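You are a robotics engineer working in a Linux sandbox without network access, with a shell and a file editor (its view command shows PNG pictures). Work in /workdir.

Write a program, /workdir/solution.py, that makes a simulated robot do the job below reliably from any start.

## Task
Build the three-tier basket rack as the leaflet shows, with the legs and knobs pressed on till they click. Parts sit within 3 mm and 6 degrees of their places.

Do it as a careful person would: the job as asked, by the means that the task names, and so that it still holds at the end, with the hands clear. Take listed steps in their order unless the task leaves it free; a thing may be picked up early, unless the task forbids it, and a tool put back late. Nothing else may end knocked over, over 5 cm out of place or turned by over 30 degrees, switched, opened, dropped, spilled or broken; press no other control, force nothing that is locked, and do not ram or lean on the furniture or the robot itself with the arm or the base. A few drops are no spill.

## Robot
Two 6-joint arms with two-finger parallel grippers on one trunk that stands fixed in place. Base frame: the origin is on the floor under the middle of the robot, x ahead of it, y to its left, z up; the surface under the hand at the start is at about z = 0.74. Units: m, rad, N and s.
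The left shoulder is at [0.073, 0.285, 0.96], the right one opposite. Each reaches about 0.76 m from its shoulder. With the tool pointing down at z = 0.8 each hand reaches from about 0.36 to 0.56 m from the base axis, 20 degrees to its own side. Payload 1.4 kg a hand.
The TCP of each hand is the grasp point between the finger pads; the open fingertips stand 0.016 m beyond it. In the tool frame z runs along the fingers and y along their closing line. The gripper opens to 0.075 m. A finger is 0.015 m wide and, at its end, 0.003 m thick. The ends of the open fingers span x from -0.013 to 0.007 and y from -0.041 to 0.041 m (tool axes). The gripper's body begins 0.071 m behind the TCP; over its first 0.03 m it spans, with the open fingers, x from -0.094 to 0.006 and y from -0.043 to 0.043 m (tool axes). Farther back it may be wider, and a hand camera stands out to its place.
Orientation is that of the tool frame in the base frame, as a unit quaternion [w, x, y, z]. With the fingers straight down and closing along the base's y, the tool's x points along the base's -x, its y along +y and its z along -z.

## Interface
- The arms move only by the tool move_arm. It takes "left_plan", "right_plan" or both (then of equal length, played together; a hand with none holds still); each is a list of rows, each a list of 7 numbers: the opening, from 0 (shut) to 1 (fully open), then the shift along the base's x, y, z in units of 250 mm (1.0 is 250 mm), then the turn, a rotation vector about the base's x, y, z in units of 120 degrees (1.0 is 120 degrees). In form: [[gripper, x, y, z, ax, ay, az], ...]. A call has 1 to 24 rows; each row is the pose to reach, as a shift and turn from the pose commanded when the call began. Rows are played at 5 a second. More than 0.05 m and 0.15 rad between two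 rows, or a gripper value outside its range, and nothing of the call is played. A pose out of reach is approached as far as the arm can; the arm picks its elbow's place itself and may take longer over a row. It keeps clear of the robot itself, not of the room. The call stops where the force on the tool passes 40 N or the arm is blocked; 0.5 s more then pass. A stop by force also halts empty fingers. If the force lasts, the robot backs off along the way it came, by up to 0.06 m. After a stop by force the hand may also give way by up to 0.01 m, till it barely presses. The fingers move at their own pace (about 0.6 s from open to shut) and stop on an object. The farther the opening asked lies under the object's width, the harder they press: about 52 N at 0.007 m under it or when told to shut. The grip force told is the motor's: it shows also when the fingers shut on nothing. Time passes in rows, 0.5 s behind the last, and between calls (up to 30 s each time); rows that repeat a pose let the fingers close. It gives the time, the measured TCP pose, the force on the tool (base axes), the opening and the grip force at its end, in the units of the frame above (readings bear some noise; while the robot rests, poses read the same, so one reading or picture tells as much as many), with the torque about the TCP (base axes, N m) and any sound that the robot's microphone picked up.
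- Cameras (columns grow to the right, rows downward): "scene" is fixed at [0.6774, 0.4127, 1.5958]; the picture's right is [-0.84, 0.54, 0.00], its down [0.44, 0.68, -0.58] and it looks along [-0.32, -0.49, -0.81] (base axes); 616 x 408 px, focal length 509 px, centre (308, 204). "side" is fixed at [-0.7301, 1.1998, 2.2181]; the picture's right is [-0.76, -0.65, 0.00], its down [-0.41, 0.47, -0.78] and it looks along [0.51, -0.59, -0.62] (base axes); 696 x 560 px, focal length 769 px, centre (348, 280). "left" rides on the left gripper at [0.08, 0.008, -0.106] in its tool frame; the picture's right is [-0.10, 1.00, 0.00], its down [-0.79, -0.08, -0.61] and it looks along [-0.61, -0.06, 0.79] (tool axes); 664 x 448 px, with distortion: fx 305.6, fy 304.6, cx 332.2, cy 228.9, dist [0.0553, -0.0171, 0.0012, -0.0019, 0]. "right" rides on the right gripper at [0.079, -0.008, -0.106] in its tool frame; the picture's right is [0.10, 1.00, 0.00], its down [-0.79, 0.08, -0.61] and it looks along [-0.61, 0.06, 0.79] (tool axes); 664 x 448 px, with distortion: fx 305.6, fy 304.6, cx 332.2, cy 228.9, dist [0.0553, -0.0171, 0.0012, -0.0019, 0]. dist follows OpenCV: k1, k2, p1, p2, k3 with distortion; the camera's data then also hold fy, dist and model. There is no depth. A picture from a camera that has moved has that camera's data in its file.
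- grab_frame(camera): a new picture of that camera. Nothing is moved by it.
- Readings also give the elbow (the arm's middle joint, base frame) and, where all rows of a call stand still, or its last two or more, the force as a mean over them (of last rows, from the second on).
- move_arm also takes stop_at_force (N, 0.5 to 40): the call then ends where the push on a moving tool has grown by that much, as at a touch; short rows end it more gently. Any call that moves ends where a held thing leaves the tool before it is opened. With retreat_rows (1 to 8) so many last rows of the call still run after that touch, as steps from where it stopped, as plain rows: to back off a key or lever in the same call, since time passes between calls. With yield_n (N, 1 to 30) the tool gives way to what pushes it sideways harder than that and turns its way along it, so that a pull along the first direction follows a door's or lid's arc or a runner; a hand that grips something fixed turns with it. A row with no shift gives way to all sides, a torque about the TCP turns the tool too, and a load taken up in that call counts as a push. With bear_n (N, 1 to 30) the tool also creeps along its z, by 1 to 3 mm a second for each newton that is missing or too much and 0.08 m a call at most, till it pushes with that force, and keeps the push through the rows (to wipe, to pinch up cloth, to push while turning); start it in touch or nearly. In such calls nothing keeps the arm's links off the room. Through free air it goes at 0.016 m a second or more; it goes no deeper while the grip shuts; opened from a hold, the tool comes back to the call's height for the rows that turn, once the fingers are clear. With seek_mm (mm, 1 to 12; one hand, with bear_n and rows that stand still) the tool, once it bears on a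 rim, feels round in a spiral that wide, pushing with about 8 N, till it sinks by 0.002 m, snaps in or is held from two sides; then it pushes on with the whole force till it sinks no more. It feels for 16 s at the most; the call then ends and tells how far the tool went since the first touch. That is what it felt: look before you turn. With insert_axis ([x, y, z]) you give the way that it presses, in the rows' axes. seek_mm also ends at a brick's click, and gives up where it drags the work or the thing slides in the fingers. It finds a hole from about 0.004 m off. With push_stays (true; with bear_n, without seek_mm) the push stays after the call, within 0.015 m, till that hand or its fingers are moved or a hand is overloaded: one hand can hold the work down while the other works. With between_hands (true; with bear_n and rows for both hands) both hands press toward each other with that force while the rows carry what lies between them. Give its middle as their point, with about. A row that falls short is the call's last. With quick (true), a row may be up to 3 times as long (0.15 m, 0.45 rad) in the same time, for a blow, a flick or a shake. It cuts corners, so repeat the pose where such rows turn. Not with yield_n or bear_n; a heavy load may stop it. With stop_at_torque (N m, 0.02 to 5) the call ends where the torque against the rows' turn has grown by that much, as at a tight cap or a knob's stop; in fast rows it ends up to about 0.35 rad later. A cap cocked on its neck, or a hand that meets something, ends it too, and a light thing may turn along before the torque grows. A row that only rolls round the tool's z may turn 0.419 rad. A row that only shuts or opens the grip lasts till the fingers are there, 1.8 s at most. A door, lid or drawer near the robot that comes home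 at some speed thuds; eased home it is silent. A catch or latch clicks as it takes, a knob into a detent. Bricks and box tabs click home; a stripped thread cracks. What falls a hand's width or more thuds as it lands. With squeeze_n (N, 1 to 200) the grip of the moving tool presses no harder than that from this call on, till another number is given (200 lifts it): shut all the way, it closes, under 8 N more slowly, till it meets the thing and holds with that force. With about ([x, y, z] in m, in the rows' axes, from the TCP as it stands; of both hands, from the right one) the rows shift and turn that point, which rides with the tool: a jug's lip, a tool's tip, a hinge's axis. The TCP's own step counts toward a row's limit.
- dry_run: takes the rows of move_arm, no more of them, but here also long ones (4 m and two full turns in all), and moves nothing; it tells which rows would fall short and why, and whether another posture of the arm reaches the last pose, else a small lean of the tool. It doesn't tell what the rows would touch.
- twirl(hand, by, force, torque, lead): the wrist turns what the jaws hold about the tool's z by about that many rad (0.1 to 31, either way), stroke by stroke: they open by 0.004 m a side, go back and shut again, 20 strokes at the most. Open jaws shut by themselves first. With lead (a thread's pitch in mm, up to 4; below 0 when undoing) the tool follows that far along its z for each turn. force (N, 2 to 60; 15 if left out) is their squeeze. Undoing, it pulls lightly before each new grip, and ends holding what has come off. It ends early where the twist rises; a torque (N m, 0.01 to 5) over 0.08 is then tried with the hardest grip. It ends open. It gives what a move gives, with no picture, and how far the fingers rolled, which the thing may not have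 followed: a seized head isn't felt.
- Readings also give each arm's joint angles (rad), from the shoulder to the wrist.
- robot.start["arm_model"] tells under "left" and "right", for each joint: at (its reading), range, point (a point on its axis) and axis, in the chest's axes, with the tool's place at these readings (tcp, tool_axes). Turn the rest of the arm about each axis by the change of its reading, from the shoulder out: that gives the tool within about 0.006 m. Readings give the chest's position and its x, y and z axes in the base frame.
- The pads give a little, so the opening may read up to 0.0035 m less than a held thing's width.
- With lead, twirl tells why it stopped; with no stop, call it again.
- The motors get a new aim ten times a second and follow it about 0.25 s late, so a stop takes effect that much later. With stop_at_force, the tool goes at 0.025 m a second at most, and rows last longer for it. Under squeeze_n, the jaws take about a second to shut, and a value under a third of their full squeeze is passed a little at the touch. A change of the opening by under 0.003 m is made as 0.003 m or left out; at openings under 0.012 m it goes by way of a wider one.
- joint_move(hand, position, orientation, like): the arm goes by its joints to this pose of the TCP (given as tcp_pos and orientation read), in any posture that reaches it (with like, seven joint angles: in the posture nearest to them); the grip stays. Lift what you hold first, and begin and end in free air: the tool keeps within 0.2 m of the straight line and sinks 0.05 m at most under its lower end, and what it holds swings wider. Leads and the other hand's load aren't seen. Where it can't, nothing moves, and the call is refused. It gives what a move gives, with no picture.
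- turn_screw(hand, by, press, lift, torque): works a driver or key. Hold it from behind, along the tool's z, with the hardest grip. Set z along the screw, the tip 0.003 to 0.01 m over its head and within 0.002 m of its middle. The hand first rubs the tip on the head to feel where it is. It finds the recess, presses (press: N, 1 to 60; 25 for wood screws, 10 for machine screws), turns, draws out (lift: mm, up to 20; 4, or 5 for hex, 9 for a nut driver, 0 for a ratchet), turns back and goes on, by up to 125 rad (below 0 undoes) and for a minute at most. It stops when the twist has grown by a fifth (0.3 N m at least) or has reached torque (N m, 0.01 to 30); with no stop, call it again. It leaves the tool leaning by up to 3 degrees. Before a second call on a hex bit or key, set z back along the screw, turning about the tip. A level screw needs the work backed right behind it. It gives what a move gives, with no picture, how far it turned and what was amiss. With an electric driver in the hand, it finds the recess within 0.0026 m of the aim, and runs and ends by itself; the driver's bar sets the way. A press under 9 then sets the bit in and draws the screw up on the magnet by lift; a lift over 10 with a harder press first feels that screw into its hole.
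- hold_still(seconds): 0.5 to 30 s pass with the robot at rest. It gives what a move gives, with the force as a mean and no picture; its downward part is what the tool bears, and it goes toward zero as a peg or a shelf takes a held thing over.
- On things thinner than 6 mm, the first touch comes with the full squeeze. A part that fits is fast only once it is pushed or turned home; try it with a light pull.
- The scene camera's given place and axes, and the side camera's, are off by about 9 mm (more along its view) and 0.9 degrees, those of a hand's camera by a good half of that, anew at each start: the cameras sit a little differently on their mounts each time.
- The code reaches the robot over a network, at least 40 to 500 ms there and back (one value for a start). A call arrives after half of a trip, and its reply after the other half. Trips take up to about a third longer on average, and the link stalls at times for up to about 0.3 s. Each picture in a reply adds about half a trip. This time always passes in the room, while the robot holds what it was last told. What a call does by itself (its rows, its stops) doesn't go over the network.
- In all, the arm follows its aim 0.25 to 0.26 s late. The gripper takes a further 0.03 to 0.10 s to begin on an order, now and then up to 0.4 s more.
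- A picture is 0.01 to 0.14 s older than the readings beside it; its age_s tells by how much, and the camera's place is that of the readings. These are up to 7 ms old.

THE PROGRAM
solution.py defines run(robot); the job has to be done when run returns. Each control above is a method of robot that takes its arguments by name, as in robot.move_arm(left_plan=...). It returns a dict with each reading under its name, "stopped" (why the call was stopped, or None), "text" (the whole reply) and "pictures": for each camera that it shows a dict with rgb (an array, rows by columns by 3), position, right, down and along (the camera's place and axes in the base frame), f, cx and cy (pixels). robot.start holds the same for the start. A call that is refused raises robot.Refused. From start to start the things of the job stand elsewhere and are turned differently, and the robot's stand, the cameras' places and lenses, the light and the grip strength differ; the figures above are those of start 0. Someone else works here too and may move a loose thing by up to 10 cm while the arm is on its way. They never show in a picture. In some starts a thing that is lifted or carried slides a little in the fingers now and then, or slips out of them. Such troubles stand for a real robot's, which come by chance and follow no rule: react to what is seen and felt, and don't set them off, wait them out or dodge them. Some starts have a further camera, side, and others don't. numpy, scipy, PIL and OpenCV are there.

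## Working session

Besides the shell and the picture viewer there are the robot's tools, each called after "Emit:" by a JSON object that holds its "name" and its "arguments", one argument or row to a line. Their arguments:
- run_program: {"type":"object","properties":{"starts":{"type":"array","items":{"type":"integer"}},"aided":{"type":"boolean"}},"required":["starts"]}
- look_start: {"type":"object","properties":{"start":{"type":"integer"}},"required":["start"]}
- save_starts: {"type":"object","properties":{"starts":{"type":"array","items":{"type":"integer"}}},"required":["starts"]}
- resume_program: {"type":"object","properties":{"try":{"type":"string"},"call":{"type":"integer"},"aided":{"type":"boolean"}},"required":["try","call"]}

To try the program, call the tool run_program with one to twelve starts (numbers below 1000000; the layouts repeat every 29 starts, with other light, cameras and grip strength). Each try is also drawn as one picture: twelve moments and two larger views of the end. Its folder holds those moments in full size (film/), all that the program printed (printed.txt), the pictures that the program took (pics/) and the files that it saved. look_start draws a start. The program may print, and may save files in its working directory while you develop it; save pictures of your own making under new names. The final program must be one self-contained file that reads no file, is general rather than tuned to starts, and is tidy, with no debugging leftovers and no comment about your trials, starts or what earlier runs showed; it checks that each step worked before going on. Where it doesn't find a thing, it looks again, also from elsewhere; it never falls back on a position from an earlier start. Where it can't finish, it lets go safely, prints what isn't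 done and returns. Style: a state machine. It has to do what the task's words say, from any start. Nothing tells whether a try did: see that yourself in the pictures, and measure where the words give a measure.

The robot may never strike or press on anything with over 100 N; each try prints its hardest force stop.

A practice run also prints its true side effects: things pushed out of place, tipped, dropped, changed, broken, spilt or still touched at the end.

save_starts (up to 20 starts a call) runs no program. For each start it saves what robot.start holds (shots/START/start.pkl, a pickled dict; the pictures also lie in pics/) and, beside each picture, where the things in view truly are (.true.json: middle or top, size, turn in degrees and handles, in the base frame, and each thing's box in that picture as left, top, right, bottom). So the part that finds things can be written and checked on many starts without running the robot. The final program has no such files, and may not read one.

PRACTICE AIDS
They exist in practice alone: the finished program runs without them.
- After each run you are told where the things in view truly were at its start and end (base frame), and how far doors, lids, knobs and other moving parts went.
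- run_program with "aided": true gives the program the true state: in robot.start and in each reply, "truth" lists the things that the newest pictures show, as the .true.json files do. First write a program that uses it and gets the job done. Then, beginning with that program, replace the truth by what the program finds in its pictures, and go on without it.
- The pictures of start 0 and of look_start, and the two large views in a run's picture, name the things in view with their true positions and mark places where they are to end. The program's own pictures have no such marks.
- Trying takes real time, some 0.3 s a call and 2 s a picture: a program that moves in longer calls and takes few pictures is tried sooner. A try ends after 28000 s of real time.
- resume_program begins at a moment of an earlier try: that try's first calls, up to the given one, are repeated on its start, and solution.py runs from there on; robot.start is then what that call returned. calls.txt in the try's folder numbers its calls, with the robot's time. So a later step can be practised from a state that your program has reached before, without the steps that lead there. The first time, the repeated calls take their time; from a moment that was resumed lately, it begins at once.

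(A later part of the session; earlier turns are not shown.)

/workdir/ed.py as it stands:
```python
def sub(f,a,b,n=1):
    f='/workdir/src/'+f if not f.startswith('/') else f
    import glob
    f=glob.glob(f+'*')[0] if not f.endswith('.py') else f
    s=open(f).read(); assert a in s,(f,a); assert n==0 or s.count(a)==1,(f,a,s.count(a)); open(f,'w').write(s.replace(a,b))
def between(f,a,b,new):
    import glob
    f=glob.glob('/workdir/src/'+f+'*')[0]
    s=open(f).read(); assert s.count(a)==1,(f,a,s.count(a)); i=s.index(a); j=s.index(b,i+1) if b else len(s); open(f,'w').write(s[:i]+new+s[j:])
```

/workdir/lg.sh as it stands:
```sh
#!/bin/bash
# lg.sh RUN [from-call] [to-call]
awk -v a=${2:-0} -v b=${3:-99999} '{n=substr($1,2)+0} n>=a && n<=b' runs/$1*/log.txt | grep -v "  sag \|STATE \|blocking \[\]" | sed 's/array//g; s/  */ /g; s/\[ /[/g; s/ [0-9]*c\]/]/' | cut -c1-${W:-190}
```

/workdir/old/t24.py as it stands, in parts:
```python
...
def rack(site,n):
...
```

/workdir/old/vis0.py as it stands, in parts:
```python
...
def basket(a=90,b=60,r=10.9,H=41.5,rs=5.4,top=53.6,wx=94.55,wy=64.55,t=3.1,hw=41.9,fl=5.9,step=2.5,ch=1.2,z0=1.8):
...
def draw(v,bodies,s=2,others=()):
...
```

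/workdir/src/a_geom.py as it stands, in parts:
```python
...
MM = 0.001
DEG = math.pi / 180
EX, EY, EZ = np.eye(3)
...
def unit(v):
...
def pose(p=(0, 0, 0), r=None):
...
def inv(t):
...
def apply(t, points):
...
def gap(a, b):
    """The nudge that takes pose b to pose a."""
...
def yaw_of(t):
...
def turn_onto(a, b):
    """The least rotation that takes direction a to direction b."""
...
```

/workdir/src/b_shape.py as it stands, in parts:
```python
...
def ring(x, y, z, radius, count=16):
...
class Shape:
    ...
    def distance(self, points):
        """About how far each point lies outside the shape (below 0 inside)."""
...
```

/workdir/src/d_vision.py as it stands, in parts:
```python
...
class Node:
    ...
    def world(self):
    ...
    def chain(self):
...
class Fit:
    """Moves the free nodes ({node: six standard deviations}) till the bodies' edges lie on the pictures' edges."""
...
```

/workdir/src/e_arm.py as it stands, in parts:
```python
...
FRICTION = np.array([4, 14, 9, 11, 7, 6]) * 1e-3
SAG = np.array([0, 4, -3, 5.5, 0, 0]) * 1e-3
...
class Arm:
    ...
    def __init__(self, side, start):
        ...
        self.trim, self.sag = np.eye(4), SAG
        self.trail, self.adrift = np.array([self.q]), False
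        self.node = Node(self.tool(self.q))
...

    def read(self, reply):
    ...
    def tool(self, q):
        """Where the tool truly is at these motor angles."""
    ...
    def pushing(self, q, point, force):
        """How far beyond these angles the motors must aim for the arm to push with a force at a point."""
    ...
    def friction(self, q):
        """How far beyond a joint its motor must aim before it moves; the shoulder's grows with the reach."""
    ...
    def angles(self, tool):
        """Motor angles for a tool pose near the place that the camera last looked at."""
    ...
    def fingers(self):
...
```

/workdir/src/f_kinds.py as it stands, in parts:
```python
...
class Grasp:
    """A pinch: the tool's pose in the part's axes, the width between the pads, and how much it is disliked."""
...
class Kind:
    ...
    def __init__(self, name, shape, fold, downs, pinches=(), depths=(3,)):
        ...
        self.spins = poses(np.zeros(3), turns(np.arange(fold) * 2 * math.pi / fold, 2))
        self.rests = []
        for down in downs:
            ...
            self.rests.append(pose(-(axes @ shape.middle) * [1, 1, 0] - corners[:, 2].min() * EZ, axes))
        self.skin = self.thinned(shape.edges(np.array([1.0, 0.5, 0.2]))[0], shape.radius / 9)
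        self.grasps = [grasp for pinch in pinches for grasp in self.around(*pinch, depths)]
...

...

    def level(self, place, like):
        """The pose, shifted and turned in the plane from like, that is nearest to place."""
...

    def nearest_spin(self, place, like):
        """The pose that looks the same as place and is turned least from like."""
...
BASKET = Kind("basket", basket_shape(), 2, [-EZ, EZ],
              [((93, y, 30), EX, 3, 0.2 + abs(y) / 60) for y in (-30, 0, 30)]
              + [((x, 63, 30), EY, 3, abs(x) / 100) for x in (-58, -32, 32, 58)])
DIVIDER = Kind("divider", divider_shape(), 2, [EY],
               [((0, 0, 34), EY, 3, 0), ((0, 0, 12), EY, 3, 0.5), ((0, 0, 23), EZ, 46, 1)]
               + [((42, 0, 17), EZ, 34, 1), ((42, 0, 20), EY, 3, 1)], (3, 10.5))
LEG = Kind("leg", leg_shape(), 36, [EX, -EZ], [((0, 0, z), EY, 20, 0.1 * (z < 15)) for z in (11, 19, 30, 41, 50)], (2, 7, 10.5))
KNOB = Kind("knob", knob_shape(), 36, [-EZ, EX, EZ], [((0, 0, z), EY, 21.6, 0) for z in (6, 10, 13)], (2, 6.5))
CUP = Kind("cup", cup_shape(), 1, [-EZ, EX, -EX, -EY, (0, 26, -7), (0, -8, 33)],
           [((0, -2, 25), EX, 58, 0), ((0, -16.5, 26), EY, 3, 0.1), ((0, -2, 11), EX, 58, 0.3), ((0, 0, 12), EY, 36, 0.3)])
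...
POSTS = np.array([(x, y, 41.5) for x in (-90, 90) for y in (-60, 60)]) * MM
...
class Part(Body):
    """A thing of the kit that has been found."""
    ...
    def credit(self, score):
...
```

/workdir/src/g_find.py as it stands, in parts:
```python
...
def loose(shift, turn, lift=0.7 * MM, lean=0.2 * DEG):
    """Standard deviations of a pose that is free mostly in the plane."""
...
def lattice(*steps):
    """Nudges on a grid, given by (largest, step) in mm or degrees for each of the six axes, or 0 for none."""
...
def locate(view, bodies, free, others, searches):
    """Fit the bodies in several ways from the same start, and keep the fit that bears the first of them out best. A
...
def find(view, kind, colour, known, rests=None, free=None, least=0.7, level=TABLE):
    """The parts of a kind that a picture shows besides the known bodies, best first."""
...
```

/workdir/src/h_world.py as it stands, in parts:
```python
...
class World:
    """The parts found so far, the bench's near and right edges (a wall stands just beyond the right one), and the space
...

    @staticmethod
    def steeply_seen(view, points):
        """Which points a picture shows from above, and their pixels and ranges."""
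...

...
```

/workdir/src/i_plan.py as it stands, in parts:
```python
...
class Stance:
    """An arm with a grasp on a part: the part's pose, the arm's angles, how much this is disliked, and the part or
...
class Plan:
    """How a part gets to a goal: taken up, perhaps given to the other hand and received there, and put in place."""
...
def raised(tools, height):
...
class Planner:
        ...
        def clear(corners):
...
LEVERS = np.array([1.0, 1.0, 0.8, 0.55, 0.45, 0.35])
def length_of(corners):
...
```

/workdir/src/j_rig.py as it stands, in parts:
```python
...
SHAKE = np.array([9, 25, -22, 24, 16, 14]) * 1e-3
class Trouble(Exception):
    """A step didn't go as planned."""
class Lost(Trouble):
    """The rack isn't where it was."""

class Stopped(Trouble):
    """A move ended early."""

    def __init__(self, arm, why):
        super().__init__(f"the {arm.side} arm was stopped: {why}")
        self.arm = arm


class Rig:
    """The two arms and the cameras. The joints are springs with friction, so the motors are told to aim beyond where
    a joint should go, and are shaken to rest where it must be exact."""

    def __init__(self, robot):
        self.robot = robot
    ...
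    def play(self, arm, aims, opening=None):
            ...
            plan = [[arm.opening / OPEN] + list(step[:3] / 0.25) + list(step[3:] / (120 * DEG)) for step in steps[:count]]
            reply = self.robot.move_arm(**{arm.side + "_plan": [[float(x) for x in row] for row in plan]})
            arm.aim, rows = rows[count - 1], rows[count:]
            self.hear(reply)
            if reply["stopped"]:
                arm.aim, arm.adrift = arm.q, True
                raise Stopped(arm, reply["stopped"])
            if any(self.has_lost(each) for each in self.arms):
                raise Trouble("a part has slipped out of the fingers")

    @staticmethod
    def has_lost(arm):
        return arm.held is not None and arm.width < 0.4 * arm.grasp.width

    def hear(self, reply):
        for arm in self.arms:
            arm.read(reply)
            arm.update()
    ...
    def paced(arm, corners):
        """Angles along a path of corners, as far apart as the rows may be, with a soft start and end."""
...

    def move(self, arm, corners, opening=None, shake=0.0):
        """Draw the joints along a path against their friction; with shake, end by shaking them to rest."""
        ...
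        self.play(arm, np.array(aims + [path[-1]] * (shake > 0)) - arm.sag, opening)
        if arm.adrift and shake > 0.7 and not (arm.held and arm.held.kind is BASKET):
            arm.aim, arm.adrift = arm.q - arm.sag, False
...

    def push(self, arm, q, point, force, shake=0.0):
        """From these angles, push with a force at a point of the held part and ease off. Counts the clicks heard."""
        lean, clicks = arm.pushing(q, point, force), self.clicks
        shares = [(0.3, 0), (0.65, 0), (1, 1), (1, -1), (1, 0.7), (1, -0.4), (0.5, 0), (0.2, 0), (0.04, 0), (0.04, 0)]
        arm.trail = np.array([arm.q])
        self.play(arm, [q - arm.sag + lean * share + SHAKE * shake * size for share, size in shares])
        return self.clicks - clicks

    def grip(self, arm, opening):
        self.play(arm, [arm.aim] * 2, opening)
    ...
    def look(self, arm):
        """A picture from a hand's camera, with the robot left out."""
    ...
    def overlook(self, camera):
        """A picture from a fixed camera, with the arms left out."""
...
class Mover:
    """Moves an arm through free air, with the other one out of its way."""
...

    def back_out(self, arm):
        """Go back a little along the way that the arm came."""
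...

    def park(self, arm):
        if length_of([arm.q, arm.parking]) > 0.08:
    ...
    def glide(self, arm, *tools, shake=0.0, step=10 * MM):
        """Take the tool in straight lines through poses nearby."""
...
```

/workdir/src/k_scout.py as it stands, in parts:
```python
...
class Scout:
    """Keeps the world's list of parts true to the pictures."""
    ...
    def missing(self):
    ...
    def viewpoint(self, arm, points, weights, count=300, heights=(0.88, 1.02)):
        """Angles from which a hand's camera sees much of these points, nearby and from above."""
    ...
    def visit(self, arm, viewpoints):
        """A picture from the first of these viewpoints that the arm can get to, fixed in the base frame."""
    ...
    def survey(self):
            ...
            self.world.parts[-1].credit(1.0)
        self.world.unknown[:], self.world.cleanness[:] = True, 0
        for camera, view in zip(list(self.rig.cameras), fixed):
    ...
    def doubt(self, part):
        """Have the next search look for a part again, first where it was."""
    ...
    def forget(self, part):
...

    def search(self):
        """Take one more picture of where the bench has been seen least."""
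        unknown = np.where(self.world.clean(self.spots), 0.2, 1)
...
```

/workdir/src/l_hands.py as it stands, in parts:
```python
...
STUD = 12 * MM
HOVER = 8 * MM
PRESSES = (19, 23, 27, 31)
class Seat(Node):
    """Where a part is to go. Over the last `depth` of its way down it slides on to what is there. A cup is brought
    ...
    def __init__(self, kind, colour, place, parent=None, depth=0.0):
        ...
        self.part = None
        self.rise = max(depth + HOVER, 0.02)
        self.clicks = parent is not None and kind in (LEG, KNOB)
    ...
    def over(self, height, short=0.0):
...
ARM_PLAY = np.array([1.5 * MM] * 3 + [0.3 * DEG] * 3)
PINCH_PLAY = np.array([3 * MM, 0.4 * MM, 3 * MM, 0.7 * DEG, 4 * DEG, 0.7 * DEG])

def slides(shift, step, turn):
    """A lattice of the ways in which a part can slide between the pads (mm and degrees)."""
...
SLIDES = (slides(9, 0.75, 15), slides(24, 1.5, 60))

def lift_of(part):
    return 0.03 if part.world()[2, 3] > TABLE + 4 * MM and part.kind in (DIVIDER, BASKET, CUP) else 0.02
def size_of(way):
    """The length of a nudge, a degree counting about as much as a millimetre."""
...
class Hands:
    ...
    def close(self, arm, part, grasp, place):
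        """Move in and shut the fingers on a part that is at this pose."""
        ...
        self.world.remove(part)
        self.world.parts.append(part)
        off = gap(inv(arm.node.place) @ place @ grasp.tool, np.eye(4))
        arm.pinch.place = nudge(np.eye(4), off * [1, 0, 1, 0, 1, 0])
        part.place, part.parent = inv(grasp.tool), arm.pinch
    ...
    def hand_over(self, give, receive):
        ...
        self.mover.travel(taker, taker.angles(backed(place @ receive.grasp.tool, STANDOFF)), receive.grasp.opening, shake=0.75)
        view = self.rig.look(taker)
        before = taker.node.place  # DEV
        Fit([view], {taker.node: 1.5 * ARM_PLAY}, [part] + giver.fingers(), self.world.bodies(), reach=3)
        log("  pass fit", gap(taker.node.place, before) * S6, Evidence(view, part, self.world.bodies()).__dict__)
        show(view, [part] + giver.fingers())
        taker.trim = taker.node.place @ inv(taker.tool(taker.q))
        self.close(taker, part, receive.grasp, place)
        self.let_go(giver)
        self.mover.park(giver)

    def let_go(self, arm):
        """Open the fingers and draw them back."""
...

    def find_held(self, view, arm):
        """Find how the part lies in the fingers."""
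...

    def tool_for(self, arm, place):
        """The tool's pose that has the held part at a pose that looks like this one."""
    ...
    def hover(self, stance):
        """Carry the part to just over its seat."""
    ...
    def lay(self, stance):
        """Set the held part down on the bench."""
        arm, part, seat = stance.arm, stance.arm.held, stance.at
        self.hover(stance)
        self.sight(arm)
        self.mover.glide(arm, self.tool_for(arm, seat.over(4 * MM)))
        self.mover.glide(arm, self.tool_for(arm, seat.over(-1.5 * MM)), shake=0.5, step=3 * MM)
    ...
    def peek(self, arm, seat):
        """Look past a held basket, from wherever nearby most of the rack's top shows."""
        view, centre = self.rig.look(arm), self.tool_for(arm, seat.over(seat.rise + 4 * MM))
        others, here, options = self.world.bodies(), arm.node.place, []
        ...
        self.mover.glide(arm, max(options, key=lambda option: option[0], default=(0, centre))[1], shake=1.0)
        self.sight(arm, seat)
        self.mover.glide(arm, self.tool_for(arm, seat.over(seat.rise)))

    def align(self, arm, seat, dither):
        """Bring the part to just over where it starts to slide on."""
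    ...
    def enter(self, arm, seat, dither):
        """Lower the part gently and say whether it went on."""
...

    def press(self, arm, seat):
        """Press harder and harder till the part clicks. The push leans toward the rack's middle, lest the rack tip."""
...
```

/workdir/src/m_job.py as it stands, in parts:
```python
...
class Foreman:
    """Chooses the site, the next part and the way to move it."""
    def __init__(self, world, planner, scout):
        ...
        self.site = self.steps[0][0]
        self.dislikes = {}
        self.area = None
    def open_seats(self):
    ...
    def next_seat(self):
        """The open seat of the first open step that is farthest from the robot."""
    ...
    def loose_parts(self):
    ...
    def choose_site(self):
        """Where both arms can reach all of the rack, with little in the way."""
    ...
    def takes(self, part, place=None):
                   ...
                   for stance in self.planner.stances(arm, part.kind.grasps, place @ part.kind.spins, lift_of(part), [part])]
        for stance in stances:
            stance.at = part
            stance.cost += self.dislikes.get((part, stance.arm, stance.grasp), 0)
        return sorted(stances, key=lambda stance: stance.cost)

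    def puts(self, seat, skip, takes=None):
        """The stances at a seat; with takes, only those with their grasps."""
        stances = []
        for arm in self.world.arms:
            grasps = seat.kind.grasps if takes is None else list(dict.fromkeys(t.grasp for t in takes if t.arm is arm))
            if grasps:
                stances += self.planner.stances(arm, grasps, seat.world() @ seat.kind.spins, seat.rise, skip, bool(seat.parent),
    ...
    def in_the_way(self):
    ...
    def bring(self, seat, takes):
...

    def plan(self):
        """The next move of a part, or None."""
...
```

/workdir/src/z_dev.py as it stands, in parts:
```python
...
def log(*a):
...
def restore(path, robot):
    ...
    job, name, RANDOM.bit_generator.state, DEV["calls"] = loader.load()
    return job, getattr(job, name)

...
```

```bash
cd /workdir && cat > /tmp/e2.py <<'EOF'
from ed import *
# ---- arm
sub('e_',"self.trail, self.adrift = np.array([self.q]), False","self.adrift = False")
# ---- rig
between('j_','class Stopped(Trouble):','class Rig:','''class Stopped(Trouble):
    """A move ended early."""


class Slipped(Trouble):
    """A part has left the fingers."""

    def __init__(self, arm):
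        super().__init__(f"the {arm.held.kind.name} has slipped out of the {arm.side} hand")
        self.arm, self.part = arm, arm.held


''')
between('j_','            reply = self.robot.move_arm(','    def hear(self','''            try:
                reply = self.robot.move_arm(**{arm.side + "_plan": [[float(x) for x in row] for row in plan]})
            except self.robot.Refused as refusal:
                raise Trouble(f"a move was refused: {refusal}")
            arm.aim, rows = rows[count - 1], rows[count:]
            self.hear(reply)
            if reply["stopped"]:
                arm.aim, arm.adrift = arm.q, True
            for each in self.arms:
                if each.held and each.width < 0.4 * each.grasp.width:
                    slip, each.held, each.sag = Slipped(each), None, SAG
                    raise slip
            if reply["stopped"]:
                raise Stopped(f"the {arm.side} arm was stopped: {reply['stopped']}")

''')
between('j_','    def move(self, arm, corners','        if arm.adrift and shake','''    def draw(self, arm, path, opening, shake):
        """Draw the joints along a path against their friction; with shake, end by shaking them to rest."""
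        aims, lead = [], np.zeros(6)
        for q, step in zip(path[1:], np.diff(path, axis=0)):
            way = np.clip(step / 0.003, -1, 1)
            lead = way + (1 - np.abs(way)) * lead
            aims.append(q + lead * arm.friction(q))
        swing = SHAKE + arm.friction(path[-1]) - FRICTION
        aims += [path[-1] + swing * size * (-1) ** k for k, size in enumerate(np.arange(shake, 0.01, -0.125))]
        self.play(arm, np.array(aims + [path[-1]] * (shake > 0)) - arm.sag, opening)

    def move(self, arm, corners, opening=None, shake=0.0):
        """Go along a path of corners. If the arm is stopped, it goes back a little along the way it came."""
        path = self.paced(arm, [arm.q] + list(corners))
        try:
            self.draw(arm, path, opening, shake)
        except Stopped:
            reached = np.linalg.norm((path - arm.q) * LEVERS, axis=1).argmin()
            way = [q for q in path[:reached + 1][::-1] if length_of([q, arm.q]) < 0.15]
            self.draw(arm, self.paced(arm, [arm.q] + way + [arm.q] * (not way)), None, 0.5)
            raise
''')
between('j_','    def push(self, arm','    def grip(self','''    def push(self, arm, q, point, force, shake=0.0):
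        """From these angles, push with a force at a point of the held part and ease off."""
        lean = arm.pushing(q, point, force)
        shares = [(0.3, 0), (0.65, 0), (1, 1), (1, -1), (1, 0.7), (1, -0.4), (0.5, 0), (0.2, 0), (0.04, 0), (0.04, 0)]
        self.play(arm, [q - arm.sag + lean * share + SHAKE * shake * size for share, size in shares])

''')
between('j_','    def back_out(self','    def park(self','')
# ---- scout
sub('k_','''    def search(self):
''','''    def refind(self, seat):
        """Find the rack anew by the basket on this seat, its top one."""
        site = seat.chain()[-1]
        corners = apply(seat.world(), POSTS)
        for attempt in range(5):
            arm = next(arm for arm in self.rig.arms[::(-1) ** attempt] if not arm.held)
            view = self.visit(arm, self.viewpoint(arm, corners, np.ones(4), heights=corners[0, 2] + np.array([0.14, 0.24]))) \\
                if attempt else self.rig.overlook("scene")
            for found in find(view, BASKET, seat.colour, [], BASKET.rests[:1], least=0.62, level=seat.world()[2, 3])[:1] if view else []:
                log("refound", attempt, found.score, gap(BASKET.nearest_spin(found.place, seat.world()), seat.world()) * S6)
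                site.place = BASKET.level(BASKET.nearest_spin(found.place, seat.world()) @ inv(seat.world()) @ site.place, site.place)
                return
        raise Trouble("the rack can't be found")

    def search(self):
''')
sub('k_','''        self.world.unknown[:], self.world.cleanness[:] = True, 0''','''        self.world.unknown[:], self.world.cleanness[:] = True, 0''')
# ---- hands
sub('l_','HOVER = 8 * MM','HOVER = 20 * MM')
sub('l_','self.rise = max(depth + HOVER, 0.02)','self.rise = depth + HOVER')
between('l_','def slides(shift','def lift_of','''SLIDES = lattice((9, 0.75), 0, (9, 1.5), 0, (15, 1.875), 0)
WIDE_SLIDES = lattice((24, 1.5), 0, (24, 3), 0, (60, 3.75), 0)
SHIFTS = lattice((9, 1), (9, 1), (9, 1.5), 0, 0, 0)
SKIDS = lattice((24, 1.5), (24, 1.5), 0, 0, 0, (6, 1.5))


''')
between('l_','        view = self.rig.look(taker)','        self.let_go(giver)','''        view = self.rig.look(taker)
        before = giver.node.place  # DEV
        seen = locate(view, [part], {giver.node: 1.5 * ARM_PLAY}, self.world.bodies(), (SHIFTS, 3))
        log("  pass fit", gap(giver.node.place, before) * S6, f"shown {seen.shown:.2f} score {seen.score:.2f} edges {seen.edges:.2f}")
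        show(view, [part])
        if seen.edges < MADE_OUT:
            raise Trouble(f"the {taker.side} hand can't make out the {part.kind.name}")
        giver.trim = giver.node.place @ inv(giver.tool(giver.q))
        self.close(taker, part, receive.grasp, part.kind.nearest_spin(part.world(), receive.place))
''')
between('l_','    def find_held(self','    def tool_for(self','''    def holding(self, arm):
        """The stance of an arm with the grasp that it turns out to have."""
        part = arm.held
        arm.grasp = Grasp(inv(arm.pinch.place @ part.place), arm.grasp.width, 0)
        arm.pinch.place, part.place = np.eye(4), inv(arm.grasp.tool)
        stance = Stance(arm, arm.grasp, part.world(), arm.q, 0)
        stance.at = part
        return stance

    def find_held(self, view, arm):
        """Find how the part lies in the fingers, and say whether it could be made out."""
        part, before = arm.held, arm.pinch.place
        searches = (3, 30, SLIDES, WIDE_SLIDES) if part.kind is BASKET else (SLIDES, WIDE_SLIDES)
        seen = locate(view, [part], {arm.pinch: PINCH_PLAY}, self.world.bodies(), searches)
        log("  held", part.kind.name, f"shown {seen.shown:.2f} score {seen.score:.2f} edges {seen.edges:.2f}", gap(arm.pinch.place, before) * S6)
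        if size_of(gap(arm.pinch.place, np.eye(4))) > 9 * MM:
            show(view, [part], self.world.bodies())
            raise Trouble(f"the {part.kind.name} has slid in the fingers")
        return seen.edges > MADE_OUT

    def find_rack(self, view, arm, basket):
        """Find where the hand is by a basket of the rack. Returns the play of what was moved, and the parts to see."""
        free = {basket.chain()[-1]: loose(3 * MM, 2 * DEG, 0.01 * MM, 0.01 * DEG), arm.node: ARM_PLAY}
        free.setdefault(basket, loose(0.5 * MM, 0.3 * DEG, 0.5 * MM, 0.3 * DEG))
        parts = sorted((part for part in self.world.parts if part.built and basket in part.chain()),
                       key=lambda part: part is not basket.part)
        priors = [node.place for node in free]  # DEV
        seen = locate(view, parts[:1], free, self.world.bodies(), (12, 3, 30, SKIDS))
        log("  rack", f"shown {seen.shown:.2f} score {seen.score:.2f} edges {seen.edges:.2f}", [gap(n.place, p) * S6 for n, p in zip(free, priors)])
        if seen.edges < MADE_OUT:
            show(view, parts, self.world.bodies())
            raise Lost(f"the {basket.colour} basket isn't where it was")
        return free, parts

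    def sight(self, arm, seat=None):
        """Find in a picture how the part lies in the fingers, and where the hand is by the basket that has the seat."""
        view = self.rig.look(arm)
        if not self.find_held(view, arm):
            show(view, [arm.held], self.world.bodies())
            raise Trouble(f"the {arm.held.kind.name} in the fingers can't be made out")
        free, bodies = self.find_rack(view, arm, seat.parent) if seat else ({}, [])
        Fit([view], {arm.pinch: PINCH_PLAY, **free}, [arm.held] + bodies, self.world.bodies(), reach=3)
        arm.trim = arm.node.place @ inv(arm.tool(arm.q))
        show(view, [arm.held] + bodies, self.world.bodies())

''')
sub('l_','''        self.hover(stance)
        self.sight(arm)
''','''        self.hover(stance)
        self.find_held(self.rig.look(arm), arm)
''')
sub('l_','self.tool_for(arm, seat.over(seat.rise + 4 * MM))','self.tool_for(arm, seat.over(seat.rise))')
sub('l_','''        self.sight(arm, seat)
        self.mover.glide(arm, self.tool_for(arm, seat.over(seat.rise)))
''','''        self.sight(arm, seat)
        self.mover.glide(arm, self.tool_for(arm, seat.over(seat.rise - 5 * MM)))
''')
between('l_','    def press(self, arm, seat):',None,'''    def slide_on(self, arm, seat):
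        """Try till the part goes on, each time a little aside of the last."""
        clicks = self.rig.clicks
        for attempt in range(5):
            dither = pose(min(attempt, 1) * 1.2 * MM * ring(0, 0, 0, 1, 4)[attempt % 4])
            self.sight(arm, None if seat.kind is BASKET else seat)
            if seat.kind is BASKET:
                self.peek(arm, seat)
            self.align(arm, seat, dither)
            if self.enter(arm, seat, dither) or seat.clicks and self.rig.clicks > clicks:
                return
            self.withdraw(arm, seat)
        raise Trouble(f"the {seat.kind.name} won't go on")

    def withdraw(self, arm, seat):
        height = seat.rise - max(self.miss(arm, seat.world())[2], 0)
        if height > 3 * MM:
            self.mover.glide(arm, raised(arm.node.place, height), shake=0.75)

    def press(self, arm, seat, clicks):
        """Press harder and harder till the part clicks. The push leans toward the rack's middle, lest the rack tip."""
        point, site = seat.world()[:3, 3], seat.chain()[-1].world()[:3, 3]
        way = unit(unit((site - point) * [1, 1, 0]) * 0.1 - EZ)
        q = arm.angles(self.tool_for(arm, seat.world()))
        for force in PRESSES:
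            self.rig.push(arm, q, point, force * way)
            log("pressed", force, self.rig.clicks - clicks, self.miss(arm, seat.world()) * S6)
            if self.rig.clicks > clicks:
                return
        raise Trouble(f"the {seat.kind.name} doesn't click")

    def mate(self, stance):
        """Slide the held part on to its seat, press it home if it is to click, and let go."""
        arm, part, seat = stance.arm, stance.arm.held, stance.at
        self.hover(stance)
        clicks = self.rig.clicks
        try:
            self.slide_on(arm, seat)
            if seat.clicks:
                self.press(arm, seat, clicks)
        except Trouble:
            if not (seat.clicks and self.rig.clicks > clicks):
                if arm.held:
                    self.withdraw(arm, seat)
                raise
        part.place, part.parent = seat.kind.nearest_spin(seat.world(), part.world()), None
        arm.held = None

    def check(self, arm, part, seat):
        """Whether a picture shows the part on its seat; None if it doesn't show the part."""
        view, others = self.rig.look(arm), self.world.bodies()
        free, bodies = ({}, []) if seat.kind is BASKET else self.find_rack(view, arm, seat.parent)
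        part.place = seat.kind.nearest_spin(seat.world(), part.place)
        play = loose(2 * MM, 2 * DEG, 2 * MM, 2 * DEG)
        seen = locate(view, [part], {part: play}, others, (3, SHIFTS) + (30,) * (part.colour != "white"))
        Fit([view], {part: play, **free}, [part] + bodies, others, reach=3)
        miss = gap(part.place, seat.kind.nearest_spin(seat.world(), part.place))
        log("CHECK", part.kind.name, f"shown {seen.shown:.2f} score {seen.score:.2f} edges {seen.edges:.2f}", miss * S6)
        show(view, [part] + bodies, others)
        if seen.edges > MADE_OUT:
            return bool(np.abs(miss[:3]).max() < 4 * MM and np.abs(miss[3:]).max() < (2 if seat.kind is BASKET else 5) * DEG)
        return None
''')
# ---- job
sub('m_','self.dislikes = {}','self.failures = []')
sub('m_','''        for stance in stances:
            stance.at = part
            stance.cost += self.dislikes.get((part, stance.arm, stance.grasp), 0)
        return sorted(stances, key=lambda stance: stance.cost)

    def puts(self, seat, skip, takes=None):
        """The stances at a seat; with takes, only those with their grasps."""
        stances = []
        for arm in self.world.arms:
            grasps = seat.kind.grasps if takes is None else list(dict.fromkeys(t.grasp for t in takes if t.arm is arm))
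''','''        return self.ranked(stances, part)

    def ranked(self, stances, at):
        """The stances at a part or seat, the best first; those like one that has failed are disliked."""
        for stance in stances:
            stance.at = at
            stance.cost += sum(math.exp(-(size_of(gap(stance.tool, failed.tool)) / 0.03) ** 2)
                               for failed in self.failures if failed.arm is stance.arm)
        return sorted(stances, key=lambda stance: stance.cost)

    def puts(self, seat, skip, takes=None):
        """The stances at a seat; with takes, only those with their grasps."""
        stances = []
        for arm in self.world.arms:
            grasps = [arm.grasp] if arm.held else seat.kind.grasps
            if takes is not None:
                grasps = list(dict.fromkeys(take.grasp for take in takes if take.arm is arm))
''')
sub('m_','''        for stance in stances:
            stance.at = seat
            stance.cost += self.dislikes.get((seat, stance.arm, stance.grasp), 0)
        return sorted(stances, key=lambda stance: stance.cost)
''','''        return self.ranked(stances, seat)
''')
between('m_','    def plan(self):',None,'''    def put_down(self, holding):
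        """A plan that leaves a held part on the bench anyhow."""
        part, kind = holding.at, holding.at.kind
        for rest in kind.rests[:1 if kind is BASKET else None] + [kind.resting(holding.place[:3, :3])]:
            for _, place in self.spots(part, rest)[:12]:
                puts = self.puts(Seat(kind, part.colour, place), [part], [holding])
                if puts:
                    return Plan(holding, puts[0])
        return None

    def clear_away(self, parts):
        """A plan that sets one of these parts aside, the easiest first."""
        options = [(part, takes) for part, takes in ((part, self.takes(part)) for part in parts) if takes]
        plans = (self.set_aside(*option) for option in sorted(options, key=lambda option: option[1][0].cost))
        return next(filter(None, plans), None)

    def neighbours(self, parts):
        """The loose parts near these, each in a list of its own, the nearest first."""
        skin = np.vstack([apply(part.world(), part.kind.skin) for part in parts])
        gaps = {other: cdist(skin, apply(other.world(), other.kind.skin)).min() for other in self.loose_parts() if other not in parts}
        return [[other] for other in sorted(gaps, key=gaps.get) if gaps[other] < 0.06]

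    def plan(self):
        """The next move of a part, or None."""
        seat = self.next_seat()
        supply = self.supply(seat)
        plan = self.clear_away(self.in_the_way()) if seat is self.site else None
        if not plan:
            takes = sorted((take for part in supply for take in self.takes(part)), key=lambda take: take.cost)
            plan = takes and self.bring(seat, takes)
        detours = [supply] * (seat.kind is not DIVIDER) + self.neighbours(supply)
        return plan or next(filter(None, map(self.clear_away, detours)), None)

    def replan(self, holding, persist):
        """What to do with a part that is in the hand: go on to its seat, or lay it down to take it anew."""
        seat, part = self.next_seat(), holding.at
        wanted = part in self.supply(seat) and not (seat is self.site and self.in_the_way())
        plan = self.bring(seat, [holding]) if wanted else None
        if plan and (part.kind is DIVIDER or persist and part.kind.firm(holding.grasp)):
            return plan
        return self.set_aside(part, [holding]) or self.put_down(holding) or plan


# ---------------------------------------------------------------- the state machine

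PATIENCE = 12


class Job:
    """Each state is a method that returns the next state."""

    def __init__(self, robot):
        self.rig = Rig(robot)
        self.world = World(self.rig.arms)
        planner = Planner(self.world)
        self.mover = Mover(self.rig, planner)
        self.scout = Scout(self.rig, self.world, self.mover)
        self.hands = Hands(self.rig, self.world, planner, self.mover, self.scout)
        self.foreman = Foreman(self.world, planner, self.scout)
        self.plan = self.stance = self.trouble = None
        self.looks = self.troubles = self.detours = 0

    def run(self, state):
        while state:
            checkpoint(self, state)
            try:
                state = state()
            except Trouble as trouble:
                print(trouble)
                self.trouble, self.troubles = trouble, self.troubles + 1
                state = self.recover if self.troubles < PATIENCE else self.give_up

    def holder(self):
        return next((arm for arm in self.rig.arms if arm.held), None)

    def survey(self):
        self.scout.survey()
        self.looks = 12
        return self.decide

    def search(self):
        log("missing", [(k.name, c) for k, c in self.scout.missing()])
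        self.looks -= 1
        self.scout.search()
        return self.decide

    def decide(self):
        seat, self.stance = self.foreman.next_seat(), None
        if self.holder():
            self.plan = self.foreman.replan(self.hands.holding(self.holder()), self.troubles % 3 > 0)
            if not self.plan:
                return self.give_up
            describe(self.plan)
            return self.hand_over if self.plan.give else self.put
        if not seat:
            return self.finish
        if self.looks > 0 and self.scout.missing():
            return self.search
        if not self.foreman.supply(seat):
            self.looks = 5
            raise Trouble(f"no {seat.colour} {seat.kind.name} can be found")
        if seat is self.foreman.site and (self.troubles or not self.detours):
            self.foreman.choose_site()
            log("site", self.foreman.site.place[:2, 3], yaw_of(self.foreman.site.place) / DEG)
        self.plan = self.foreman.plan() if self.detours < 2 * PATIENCE else None
        if not self.plan:
            self.scout.doubt(self.foreman.supply(seat)[0])
            self.looks = 4
            raise Trouble(f"there is no way to bring a {seat.colour} {seat.kind.name} to its place")
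        describe(self.plan)
        return self.take

    def take(self):
        self.stance = self.plan.take
        self.hands.take(self.stance)
        return self.hand_over if self.plan.give else self.put

    def hand_over(self):
        self.stance = None
        self.hands.hand_over(self.plan.give, self.plan.receive)
        return self.put

    def put(self):
        self.stance = self.plan.put
        arm, part, seat = self.stance.arm, self.plan.take.at, self.stance.at
        if seat.parent:
            self.hands.mate(self.stance)
            if seat.clicks:
                self.built(seat, part)
            self.hands.let_go(arm)
            return self.check
        self.hands.lay(self.stance)
        self.detours += 1
        if seat is self.foreman.site:
            seat.place = BASKET.level(part.place, seat.place)
            self.built(seat, part)
        return self.decide

    def check(self):
        """A part that clicked is home; any other must be seen on its seat."""
        part, seat = self.plan.take.at, self.plan.put.at
        if seat.clicks: self.hands.check(self.plan.put.arm, part, seat); part.place = np.eye(4)  # DEV
        if not seat.part:
            seated = self.hands.check(self.plan.put.arm, part, seat)
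            if seated is None:
                self.scout.forget(part)
            if not seated:
                raise Trouble(f"the {seat.kind.name} isn't on its seat")
            self.built(seat, part)
        return self.decide

    def built(self, seat, part):
        seat.part, part.built, part.parent, part.place = part, True, seat, np.eye(4)
        self.troubles = self.detours = 0
        self.foreman.failures.clear()

    def recover(self):
        trouble, self.looks = self.trouble, max(self.looks, 8)
        if not self.world.parts:
            return self.survey
        if isinstance(trouble, Slipped):
            self.scout.forget(trouble.part)
            self.mover.glide(trouble.arm, raised(trouble.arm.node.place, 0.03))
        elif isinstance(trouble, Lost):
            arm = self.plan.put.arm
            self.mover.glide(arm, raised(arm.node.place, 0.03))
            self.mover.park(arm)
            self.scout.refind(self.plan.put.at.parent)
        if self.stance and not isinstance(trouble, Slipped):
            self.foreman.failures.append(self.stance)
        return self.decide

    def give_up(self):
        """Lay down what is held, if there is a place for it."""
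        plan = self.holder() and self.foreman.put_down(self.hands.holding(self.holder()))
        try:
            if plan:
                self.hands.lay(plan.put)
        except Trouble as trouble:
            print(trouble)
        return self.finish

    def finish(self):
        for arm in self.rig.arms:
            try:
                if arm.held:
                    self.hands.let_go(arm)
                self.mover.park(arm)
            except Trouble as trouble:
                print(trouble)
        undone = [f"{seat.colour} {seat.kind.name}" for seat in self.foreman.open_seats()]
        print("Not done: " + ", ".join(undone) if undone else "The rack is built.")


def run(robot):
    job = Job(robot)
    job.run(job.survey)
''')
# ---- kinds
between('f_','        self.rests = []','        self.skin =','''        self.rests = [self.resting(turn_onto(unit(np.array(down, float) + [1e-9, 0, 0]), -EZ)) for down in downs]
''')
sub('f_','''    @staticmethod
    def thinned''','''    def resting(self, axes):
        """The pose with these axes that touches the floor z = 0, its middle over the origin."""
        return pose(-(axes @ self.shape.middle) * [1, 1, 0] - (self.shape.corners @ axes[2]).min() * EZ, axes)

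    @staticmethod
    def thinned''')
sub('f_','''    def level(self, place''','''    def firm(self, grasp):
        """Whether enough of both pads bears on the part."""
        pad = np.array([(x, 0, z) for x in range(-14, 6, 2) for z in range(-12, 12, 2) if x > z - 17]) * MM
        inside = [self.shape.distance(apply(grasp.tool, pad + side * (grasp.width / 2 - MM) * EY)) < 0 for side in (-1, 1)]
        return min(np.sum(inside, 1)) >= 16

    def level(self, place''')
EOF
python3 /tmp/e2.py && cat > /tmp/t1.py <<'EOF'
exec(open('dv.py').read())
pad = np.array([(x, 0, z) for x in range(-14, 6, 2) for z in range(-12, 12, 2) if x > z - 17]) * MM
for k in (BASKET,DIVIDER,LEG,KNOB,CUP):
    c=[min(np.sum([k.shape.distance(apply(g.tool, pad + side * (g.width / 2 - MM) * EY)) < 0 for side in (-1, 1)],1)) for g in k.grasps]
    print(k.name,len(k.grasps),np.percentile(c,[0,10,50,90,100]))
EOF
python3 /tmp/t1.py
```

```text
basket 70 [88. 88. 89. 94. 98.]
divider 576 [  6.    8.   72.5 110.  110. ]
leg 537 [13.  19.6 40.  56.  60. ]
knob 198 [22. 26. 35. 43. 48.]
cup 154 [ 80.  87. 105. 110. 110.]
```

```bash
cd /workdir && cat > /tmp/e3.py <<'EOF'
from ed import *
sub('f_','>= 16','>= 12')
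sub('l_','''        self.world.parts.append(part)
        off =''','''        self.world.parts.append(part)
        part.credit(1.0)
        off =''')
sub('m_','grasps = [arm.grasp] if arm.held else seat.kind.grasps','grasps = seat.kind.grasps + ([arm.grasp] if arm.held else [])')
between('k_','    def refind(self','    def search(self','''    def face(self, arm, body):
        """A picture of a body from some place over it."""
        points = apply(body.world(), body.kind.skin)
        return self.visit(arm, self.viewpoint(arm, points, np.ones(len(points)), heights=points[:, 2].max() + np.array([0.03, 0.17])))

    def refind(self, seat):
        """Find the rack anew by the basket on this seat, its top one."""
        site, free = seat.chain()[-1], [arm for arm in self.rig.arms if not arm.held]
        for attempt in range(5):
            view = self.face(free[attempt % len(free)], seat.part) if attempt else self.rig.overlook("scene")
            found = view and find(view, BASKET, seat.colour, [], BASKET.rests[:1], least=0.62, level=seat.world()[2, 3])
            if found:
                shift = BASKET.nearest_spin(found[0].place, seat.world()) @ inv(seat.world())
                log("refound", attempt, found[0].score, gap(shift @ site.place, site.place) * S6)
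                site.place = BASKET.level(shift @ site.place, site.place)
                return
        raise Trouble("the rack can't be found")

''')
between('m_','    def check(self):','    def built(self','''    def check(self):
        """A part that clicked is home; any other must be seen on its seat."""
        arm, part, seat = self.plan.put.arm, self.plan.take.at, self.plan.put.at
        if seat.clicks: self.hands.check(arm, Part(part.kind, part.colour, seat.world()), seat)  # DEV
        for attempt in range(3 * (not seat.part)):
            if attempt or isinstance(self.trouble, Lost):
                arm.trim = np.eye(4)
                self.scout.face(arm, seat.ghost)
            seated = self.hands.check(arm, part, seat)
            if seated:
                self.built(seat, part)
            if seated is not None:
                break
        if not seat.part:
            if seated is None:
                self.scout.forget(part)
            raise Trouble(f"the {seat.kind.name} isn't on its seat")
        return self.decide

''')
sub('m_','''            self.scout.refind(self.plan.put.at.parent)
''','''            self.scout.refind(self.plan.put.at.parent)
            return self.decide if arm.held else self.check
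''')
sub('m_','seat, self.stance = self.foreman.next_seat(), None','seat, self.stance, self.trouble = self.foreman.next_seat(), None, None')
sub('z_','''    return job, getattr(job, name)''','''    for k, v in dict(looks=0, troubles=0, detours=0, stance=None, trouble=None).items():
        job.__dict__.setdefault(k, v)
    job.foreman.__dict__.setdefault("failures", [])
    for step in job.foreman.steps:
        for seat in step: seat.rise = seat.depth + HOVER
    return job, getattr(job, name)''')
EOF
python3 /tmp/e3.py && python3 build.py 014_start0 187 decide; ls runs/014_start17/dev/*.pk | tail -5; ls runs/014_start11/dev/*.pk | tail -3; ./lg.sh 014_start11 | tail -5
```

```text
/workdir/runs/014_start0/dev/s0187_decide.pk
runs/014_start17/dev/s0216_hand_over.pk
runs/014_start17/dev/s0226_put.pk
runs/014_start17/dev/s0248_give_up.pk
runs/014_start17/dev/s0248_recover.pk
runs/014_start17/dev/start.pk
runs/014_start11/dev/replies.pk
runs/014_start11/dev/s0000_survey.pk
runs/014_start11/dev/start.pk
 ~~~~~~~~~~~~^^
Refused: 1.0026666666666668 is not a number from 0 to 1
```

Emit:
{"name": "resume_program", "arguments": {
  "try": "014_start0",
  "call": 187
}}

```text
start 0: the program ran to its end; ended at 1054 s after 243 calls; force stops 0; side effects: none; picture: runs/017_start0/film.png
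truly, at the start (base frame, m): rack basket middle [0.55, -0.167, 0.767], turned 7.0 degrees; basket divider middle [0.323, -0.541, 0.771], turned -81.0 degrees; rack basket middle [0.544, 0.158, 0.767], turned 138.0 degrees; basket divider middle [0.359, -0.535, 0.771], turned -81.0 degrees; rack basket middle [0.544, -0.395, 0.767], turned -102.0 degrees; basket divider middle [0.394, -0.529, 0.771], turned -81.0 degrees; cutlery cup middle [0.329, -0.378, 0.762], turned -55.0 degrees; cutlery cup middle [0.369, -0.158, 0.762], turned 148.0 degrees; rack leg middle [0.445, -0.022, 0.75], turned -89.0 degrees; rack leg middle [0.261, -0.298, 0.75], turned -14.0 degrees; rack leg middle [0.378, 0.271, 0.75], turned 55.0 degrees; rack leg middle [0.35, -0.067, 0.75], turned 8.0 degrees; rack leg middle [0.304, 0.129, 0.75], turned 77.0 degrees; rack leg middle [0.314, 0.219, 0.75], turned 88.0 degrees; rack leg middle [0.376, -0.005, 0.75], turned -12.0 degrees; rack leg middle [0.273, -0.105, 0.75], turned 82.0 degrees
truly, at the end (base frame, m): rack basket middle [0.415, -0.02, 0.767], turned 76.0 degrees; basket divider middle [0.416, -0.02, 0.769], turned -14.0 degrees; rack basket middle [0.414, -0.02, 0.869], turned 76.0 degrees; basket divider middle [0.414, -0.02, 0.871], turned -14.0 degrees; rack basket middle [0.415, -0.02, 0.971], turned -104.0 degrees; basket divider middle [0.414, -0.019, 0.973], turned -14.0 degrees; cutlery cup middle [0.329, -0.378, 0.762], turned -55.0 degrees; cutlery cup middle [0.369, -0.158, 0.762], turned 148.0 degrees; rack leg middle [0.451, -0.121, 0.92], turned -132.0 degrees; rack leg middle [0.335, -0.093, 0.92], turned 37.0 degrees; rack leg middle [0.378, 0.082, 0.92], turned -32.0 degrees; rack leg middle [0.494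, 0.053, 0.92], turned -123.0 degrees; rack leg middle [0.335, -0.093, 0.818], turned 116.0 degrees; rack leg middle [0.452, -0.121, 0.818], turned 143.0 degrees; rack leg middle [0.495, 0.053, 0.818], turned 137.0 degrees; rack leg middle [0.378, 0.082, 0.818], turned -144.0 degrees
the basket has slid in the fingers
the knob won't go on
the left arm finds no free way
Not done: black knob, black knob, black knob, black knob, blue cup, blue cup
calls 430 sim 1053.7 cpu 33 real 1401
```

```bash
cd /workdir && W=150 ./lg.sh 017 187 260
```

```text
[187 0s] PLAN yellow basket l c0.5 at[472. 221. 772.] tilt10 -> SEAT l c0.4 at[440. 78. 873.] tilt10 grasp [93. 2. 32.] [0. -0.17 -0.98]
[190 478s] focus basket shown 0.76 score 0.85
[190 478s] restance [1.61 2.04 0. 0. -0. 0.11]
[191 482s] at grasp [0.34 -0.73 0.61 -0.05 -0.21 -0.1 ]
[192 484s] closed 2.4 3.0
[195 491s] held basket shown 0.56 score 0.93 edges 0.95 [2.54 0.09 15.47 -0.45 -0.54 -0.02]
[196 495s] PRINT the basket has slid in the fingers
[196 495s] aside basket 7.730494062730731
[196 495s] PLAN yellow basket l c0.0 at[439. 80. 922.] tilt10 -> spot l c0.2 at[517. 225. 788.] tilt10 grasp [93. 3. 48.] [-0.01 -0.17 -0.99]
[199 503s] held basket shown 0.56 score 0.88 edges 0.96 [0. 0.01 -0.01 -0.18 -0.01 0.11]
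[201 507s] laid [0.94 -1.02 1.37 -0.01 -0.12 0.16]
[204 510s] focus basket shown 0.84 score 0.69
[204 510s] PLAN yellow basket l c0.6 at[532. 141. 772.] tilt10 -> SEAT l c0.6 at[370. 32. 873.] tilt10 grasp [34. 63. 32.] [-0.17 0. -0.98]
[206 516s] focus basket shown 0.84 score 0.69
[206 516s] restance [1.34 -1.06 0. 0. -0. 0.2 ]
[207 520s] at grasp [1.84 1.56 2.24 -0.01 -0.31 -0.02]
[208 522s] closed 2.4 3.0
[211 529s] held basket shown 0.38 score 0.90 edges 0.96 [-0.08 -0.08 -0.8 0.16 -0.09 0.06]
[212 529s] peek [628, 374, 19, 166, 97, 27, 110, 375]
[214 535s] held basket shown 0.38 score 0.90 edges 0.96 [-0.01 -0.02 0.07 -0.02 0.01 0.01]
[214 535s] rack shown 0.28 score 0.95 edges 0.92 [([-6.14, -3.08, 0. , -0. , -0. , -2.64]), ([1.53, 0.77, -0.18, 0.17, -0.14, 0.12])]
[217 541s] held basket shown 0.38 score 0.90 edges 0.97 [0.01 0.04 -0.09 0.04 -0. -0.01]
[217 541s] aligned [0.37 -0.05 1.66 0.02 0.01 0.26]
[218 544s] down [-0.04 -0.8 0.52 0.03 0.15 -0.17] [0.2 0.3 2. ]
[219 547s] nudged [-0.91 0.06 0.42 0.03 0.16 -0. ] [-1.4 -0.1 -1.8]
[220 547s] held basket shown 0.38 score 0.90 edges 0.96 [-0.02 0.01 0.02 -0.04 -0.01 -0.01]
[220 547s] seen [-0.87 0.03 0.44 0.01 0.12 0.01]
[223 551s] CHECK basket shown 0.82 score 0.94 edges 0.96 [0.24 1.51 0.6 0.03 0.03 0.19]
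[223 551s] PLAN white divider r c0.3 at[362. -533. 784.] tilt10 -> SEAT r c0.5 at[417. -16. 883.] tilt10 grasp [-3. 0. 36.] [0.17 0. -0.98]
[226 561s] focus divider shown 0.66 score 0.97
[226 561s] restance [-0.12 0.03 0. 0. 0. 0.17]
[227 565s] at grasp [-1.51 0.76 0.43 -0.06 0.12 0.12]
[228 567s] closed 2.4 3.0
[232 577s] held divider shown 0.50 score 0.81 edges 1.00 [1.47 0.01 5.26 -0.03 -1.82 -0.18]
[232 577s] rack shown 0.84 score 0.95 edges 0.94 [([-0.86, 0.12, 0. , 0. , -0. , -0.05]), ([0.22, -0.03, -1.69, -0.07, -0. , 0. ]), ([0. , -0.02, 0.19
[234 581s] held divider shown 0.50 score 0.80 edges 1.00 [-0.13 0.05 0.51 -0. -0.06 0.03]
[234 581s] rack shown 0.88 score 0.95 edges 0.95 [([-0.03, -0.09, -0. , 0. , -0. , -0.05]), ([0.01, 0.02, 0.07, -0.03, 0.03, 0. ]), ([0. , -0. , -0.01
[234 581s] aligned [0.52 0.24 0.04 0.07 0.05 0.24]
[235 585s] down [0.91 0.65 0.72 0.17 -0.29 0.02] [3.7 3.6 0.8]
[236 588s] nudged [0.21 0.21 -1.04 -0.14 -0.15 -0.12] [2.5 1.4 1.3]
[237 588s] held divider shown 0.17 score 1.00 edges 1.00 [-0.98 0.04 -0.04 0.02 -0.53 -0.01]
[237 588s] rack shown 0.84 score 0.93 edges 0.94 [([-0.32, 0.36, -0. , -0. , -0. , -0.03]), ([0.08, -0.09, 0.04, 0.05, -0. , 0. ]), ([-0.01, -0.01, -0
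[237 588s] seen [2.15 -0.55 -0.86 -0.25 -0.88 -0.1 ]
[240 592s] rack shown 0.91 score 0.95 edges 0.94 [([-0.6 , 0.69, 0. , -0. , -0. , 0.24]), ([0.15, -0.17, -0.09, -0.01, 0.01, -0.01]), ([-0.01, -0.02, 
[240 592s] CHECK divider shown 0.53 score 0.97 edges 0.97 [0.24 -0.16 -0.43 -0.02 0.04 0.05]
[240 592s] PLAN white leg r c1.4 at[405. -253. 760.] tilt30 -> SEAT r c1.3 at[489. 51. 916.] tilt60 grasp [-11. 0. 33.] [0.87 0. -0.5 ]
[242 600s] focus leg shown 1.00 score 0.96
[242 600s] restance [-1.39 2.53 0. 0. 0. 0.14]
[243 604s] at grasp [0.91 -0.11 1.15 -0.03 -0.22 0.05]
[244 605s] closed 18.700000000000003 20.0
[248 616s] held leg shown 0.57 score 0.22 edges 0.98 [-0.3 0.27 1.91 -0.13 -0.06 -0.07]
[248 616s] rack shown 0.21 score 0.85 edges 0.78 [([0.59, 0.23, 0. , 0. , -0. , 0.41]), ([-0.15, -0.06, -1.71, -0.08, 0.22, -0.01]), ([-0.01, 0.01, 0.
[250 620s] held leg shown 0.57 score 0.28 edges 0.98 [0.01 -0.01 -0.01 -0. 0.02 0.01]
[250 620s] rack shown 0.23 score 0.86 edges 0.83 [([0.48, -0.47, -0. , 0. , 0. , 0.45]), ([-0.12, 0.12, 0.03, 0.01, -0.08, -0.02]), ([0.01, 0.02, -0. 
[250 620s] aligned [-0.57 -0.2 -2.03 -0.33 0. -0. ]
[251 623s] down [0.84 0.8 1.01 0.11 -0.19 -0. ] [-0.4 -0.2 2.5]
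[252 626s] nudged [1.34 0.81 1.5 0.17 -0.56 -0. ] [-1.5 -1. -1. ]
[253 626s] held leg shown 0.57 score 0.30 edges 0.97 [0.07 -0.01 -0.11 0.02 0.14 -0.02]
[253 626s] rack shown 0.20 score 0.85 edges 0.77 [([-0.46, 0.62, -0. , -0. , 0. , 0.32]), ([0.11, -0.15, 0.31, 0.03, -0.11, 0.01]), ([-0.01, -0.02, -0
[253 626s] seen [1.23 -0.52 2.29 0.24 -0.8 -0. ]
[254 631s] TEXT heard: snap
[254 631s] pressed 19 1 [0.11 0.23 0.69 0.11 0.03 0. ]
[257 635s] rack shown 0.29 score 0.90 edges 0.89 [([0.32, -1.69, 0. , 0. , 0. , -0.45]), ([-0.08, 0.42, -0.15, 0.03, -0.08, -0. ]), ([0.04, 0.02, 0.02
[257 635s] CHECK leg shown 0.00 score 0.00 edges 0.00 [-0.07 0.14 0.12 0.03 -0.06 -0. ]
[257 635s] PLAN white leg r c1.2 at[375. -331. 760.] tilt30 -> SEAT r c1.2 at[447. -123. 905.] tilt60 grasp [-11. 0. 22.] [0.87 0. -0.5 ]
[260 644s] focus leg shown 1.00 score 0.99
[260 644s] restance [-0.4 -0.44 0. -0. -0. -0.15]
```

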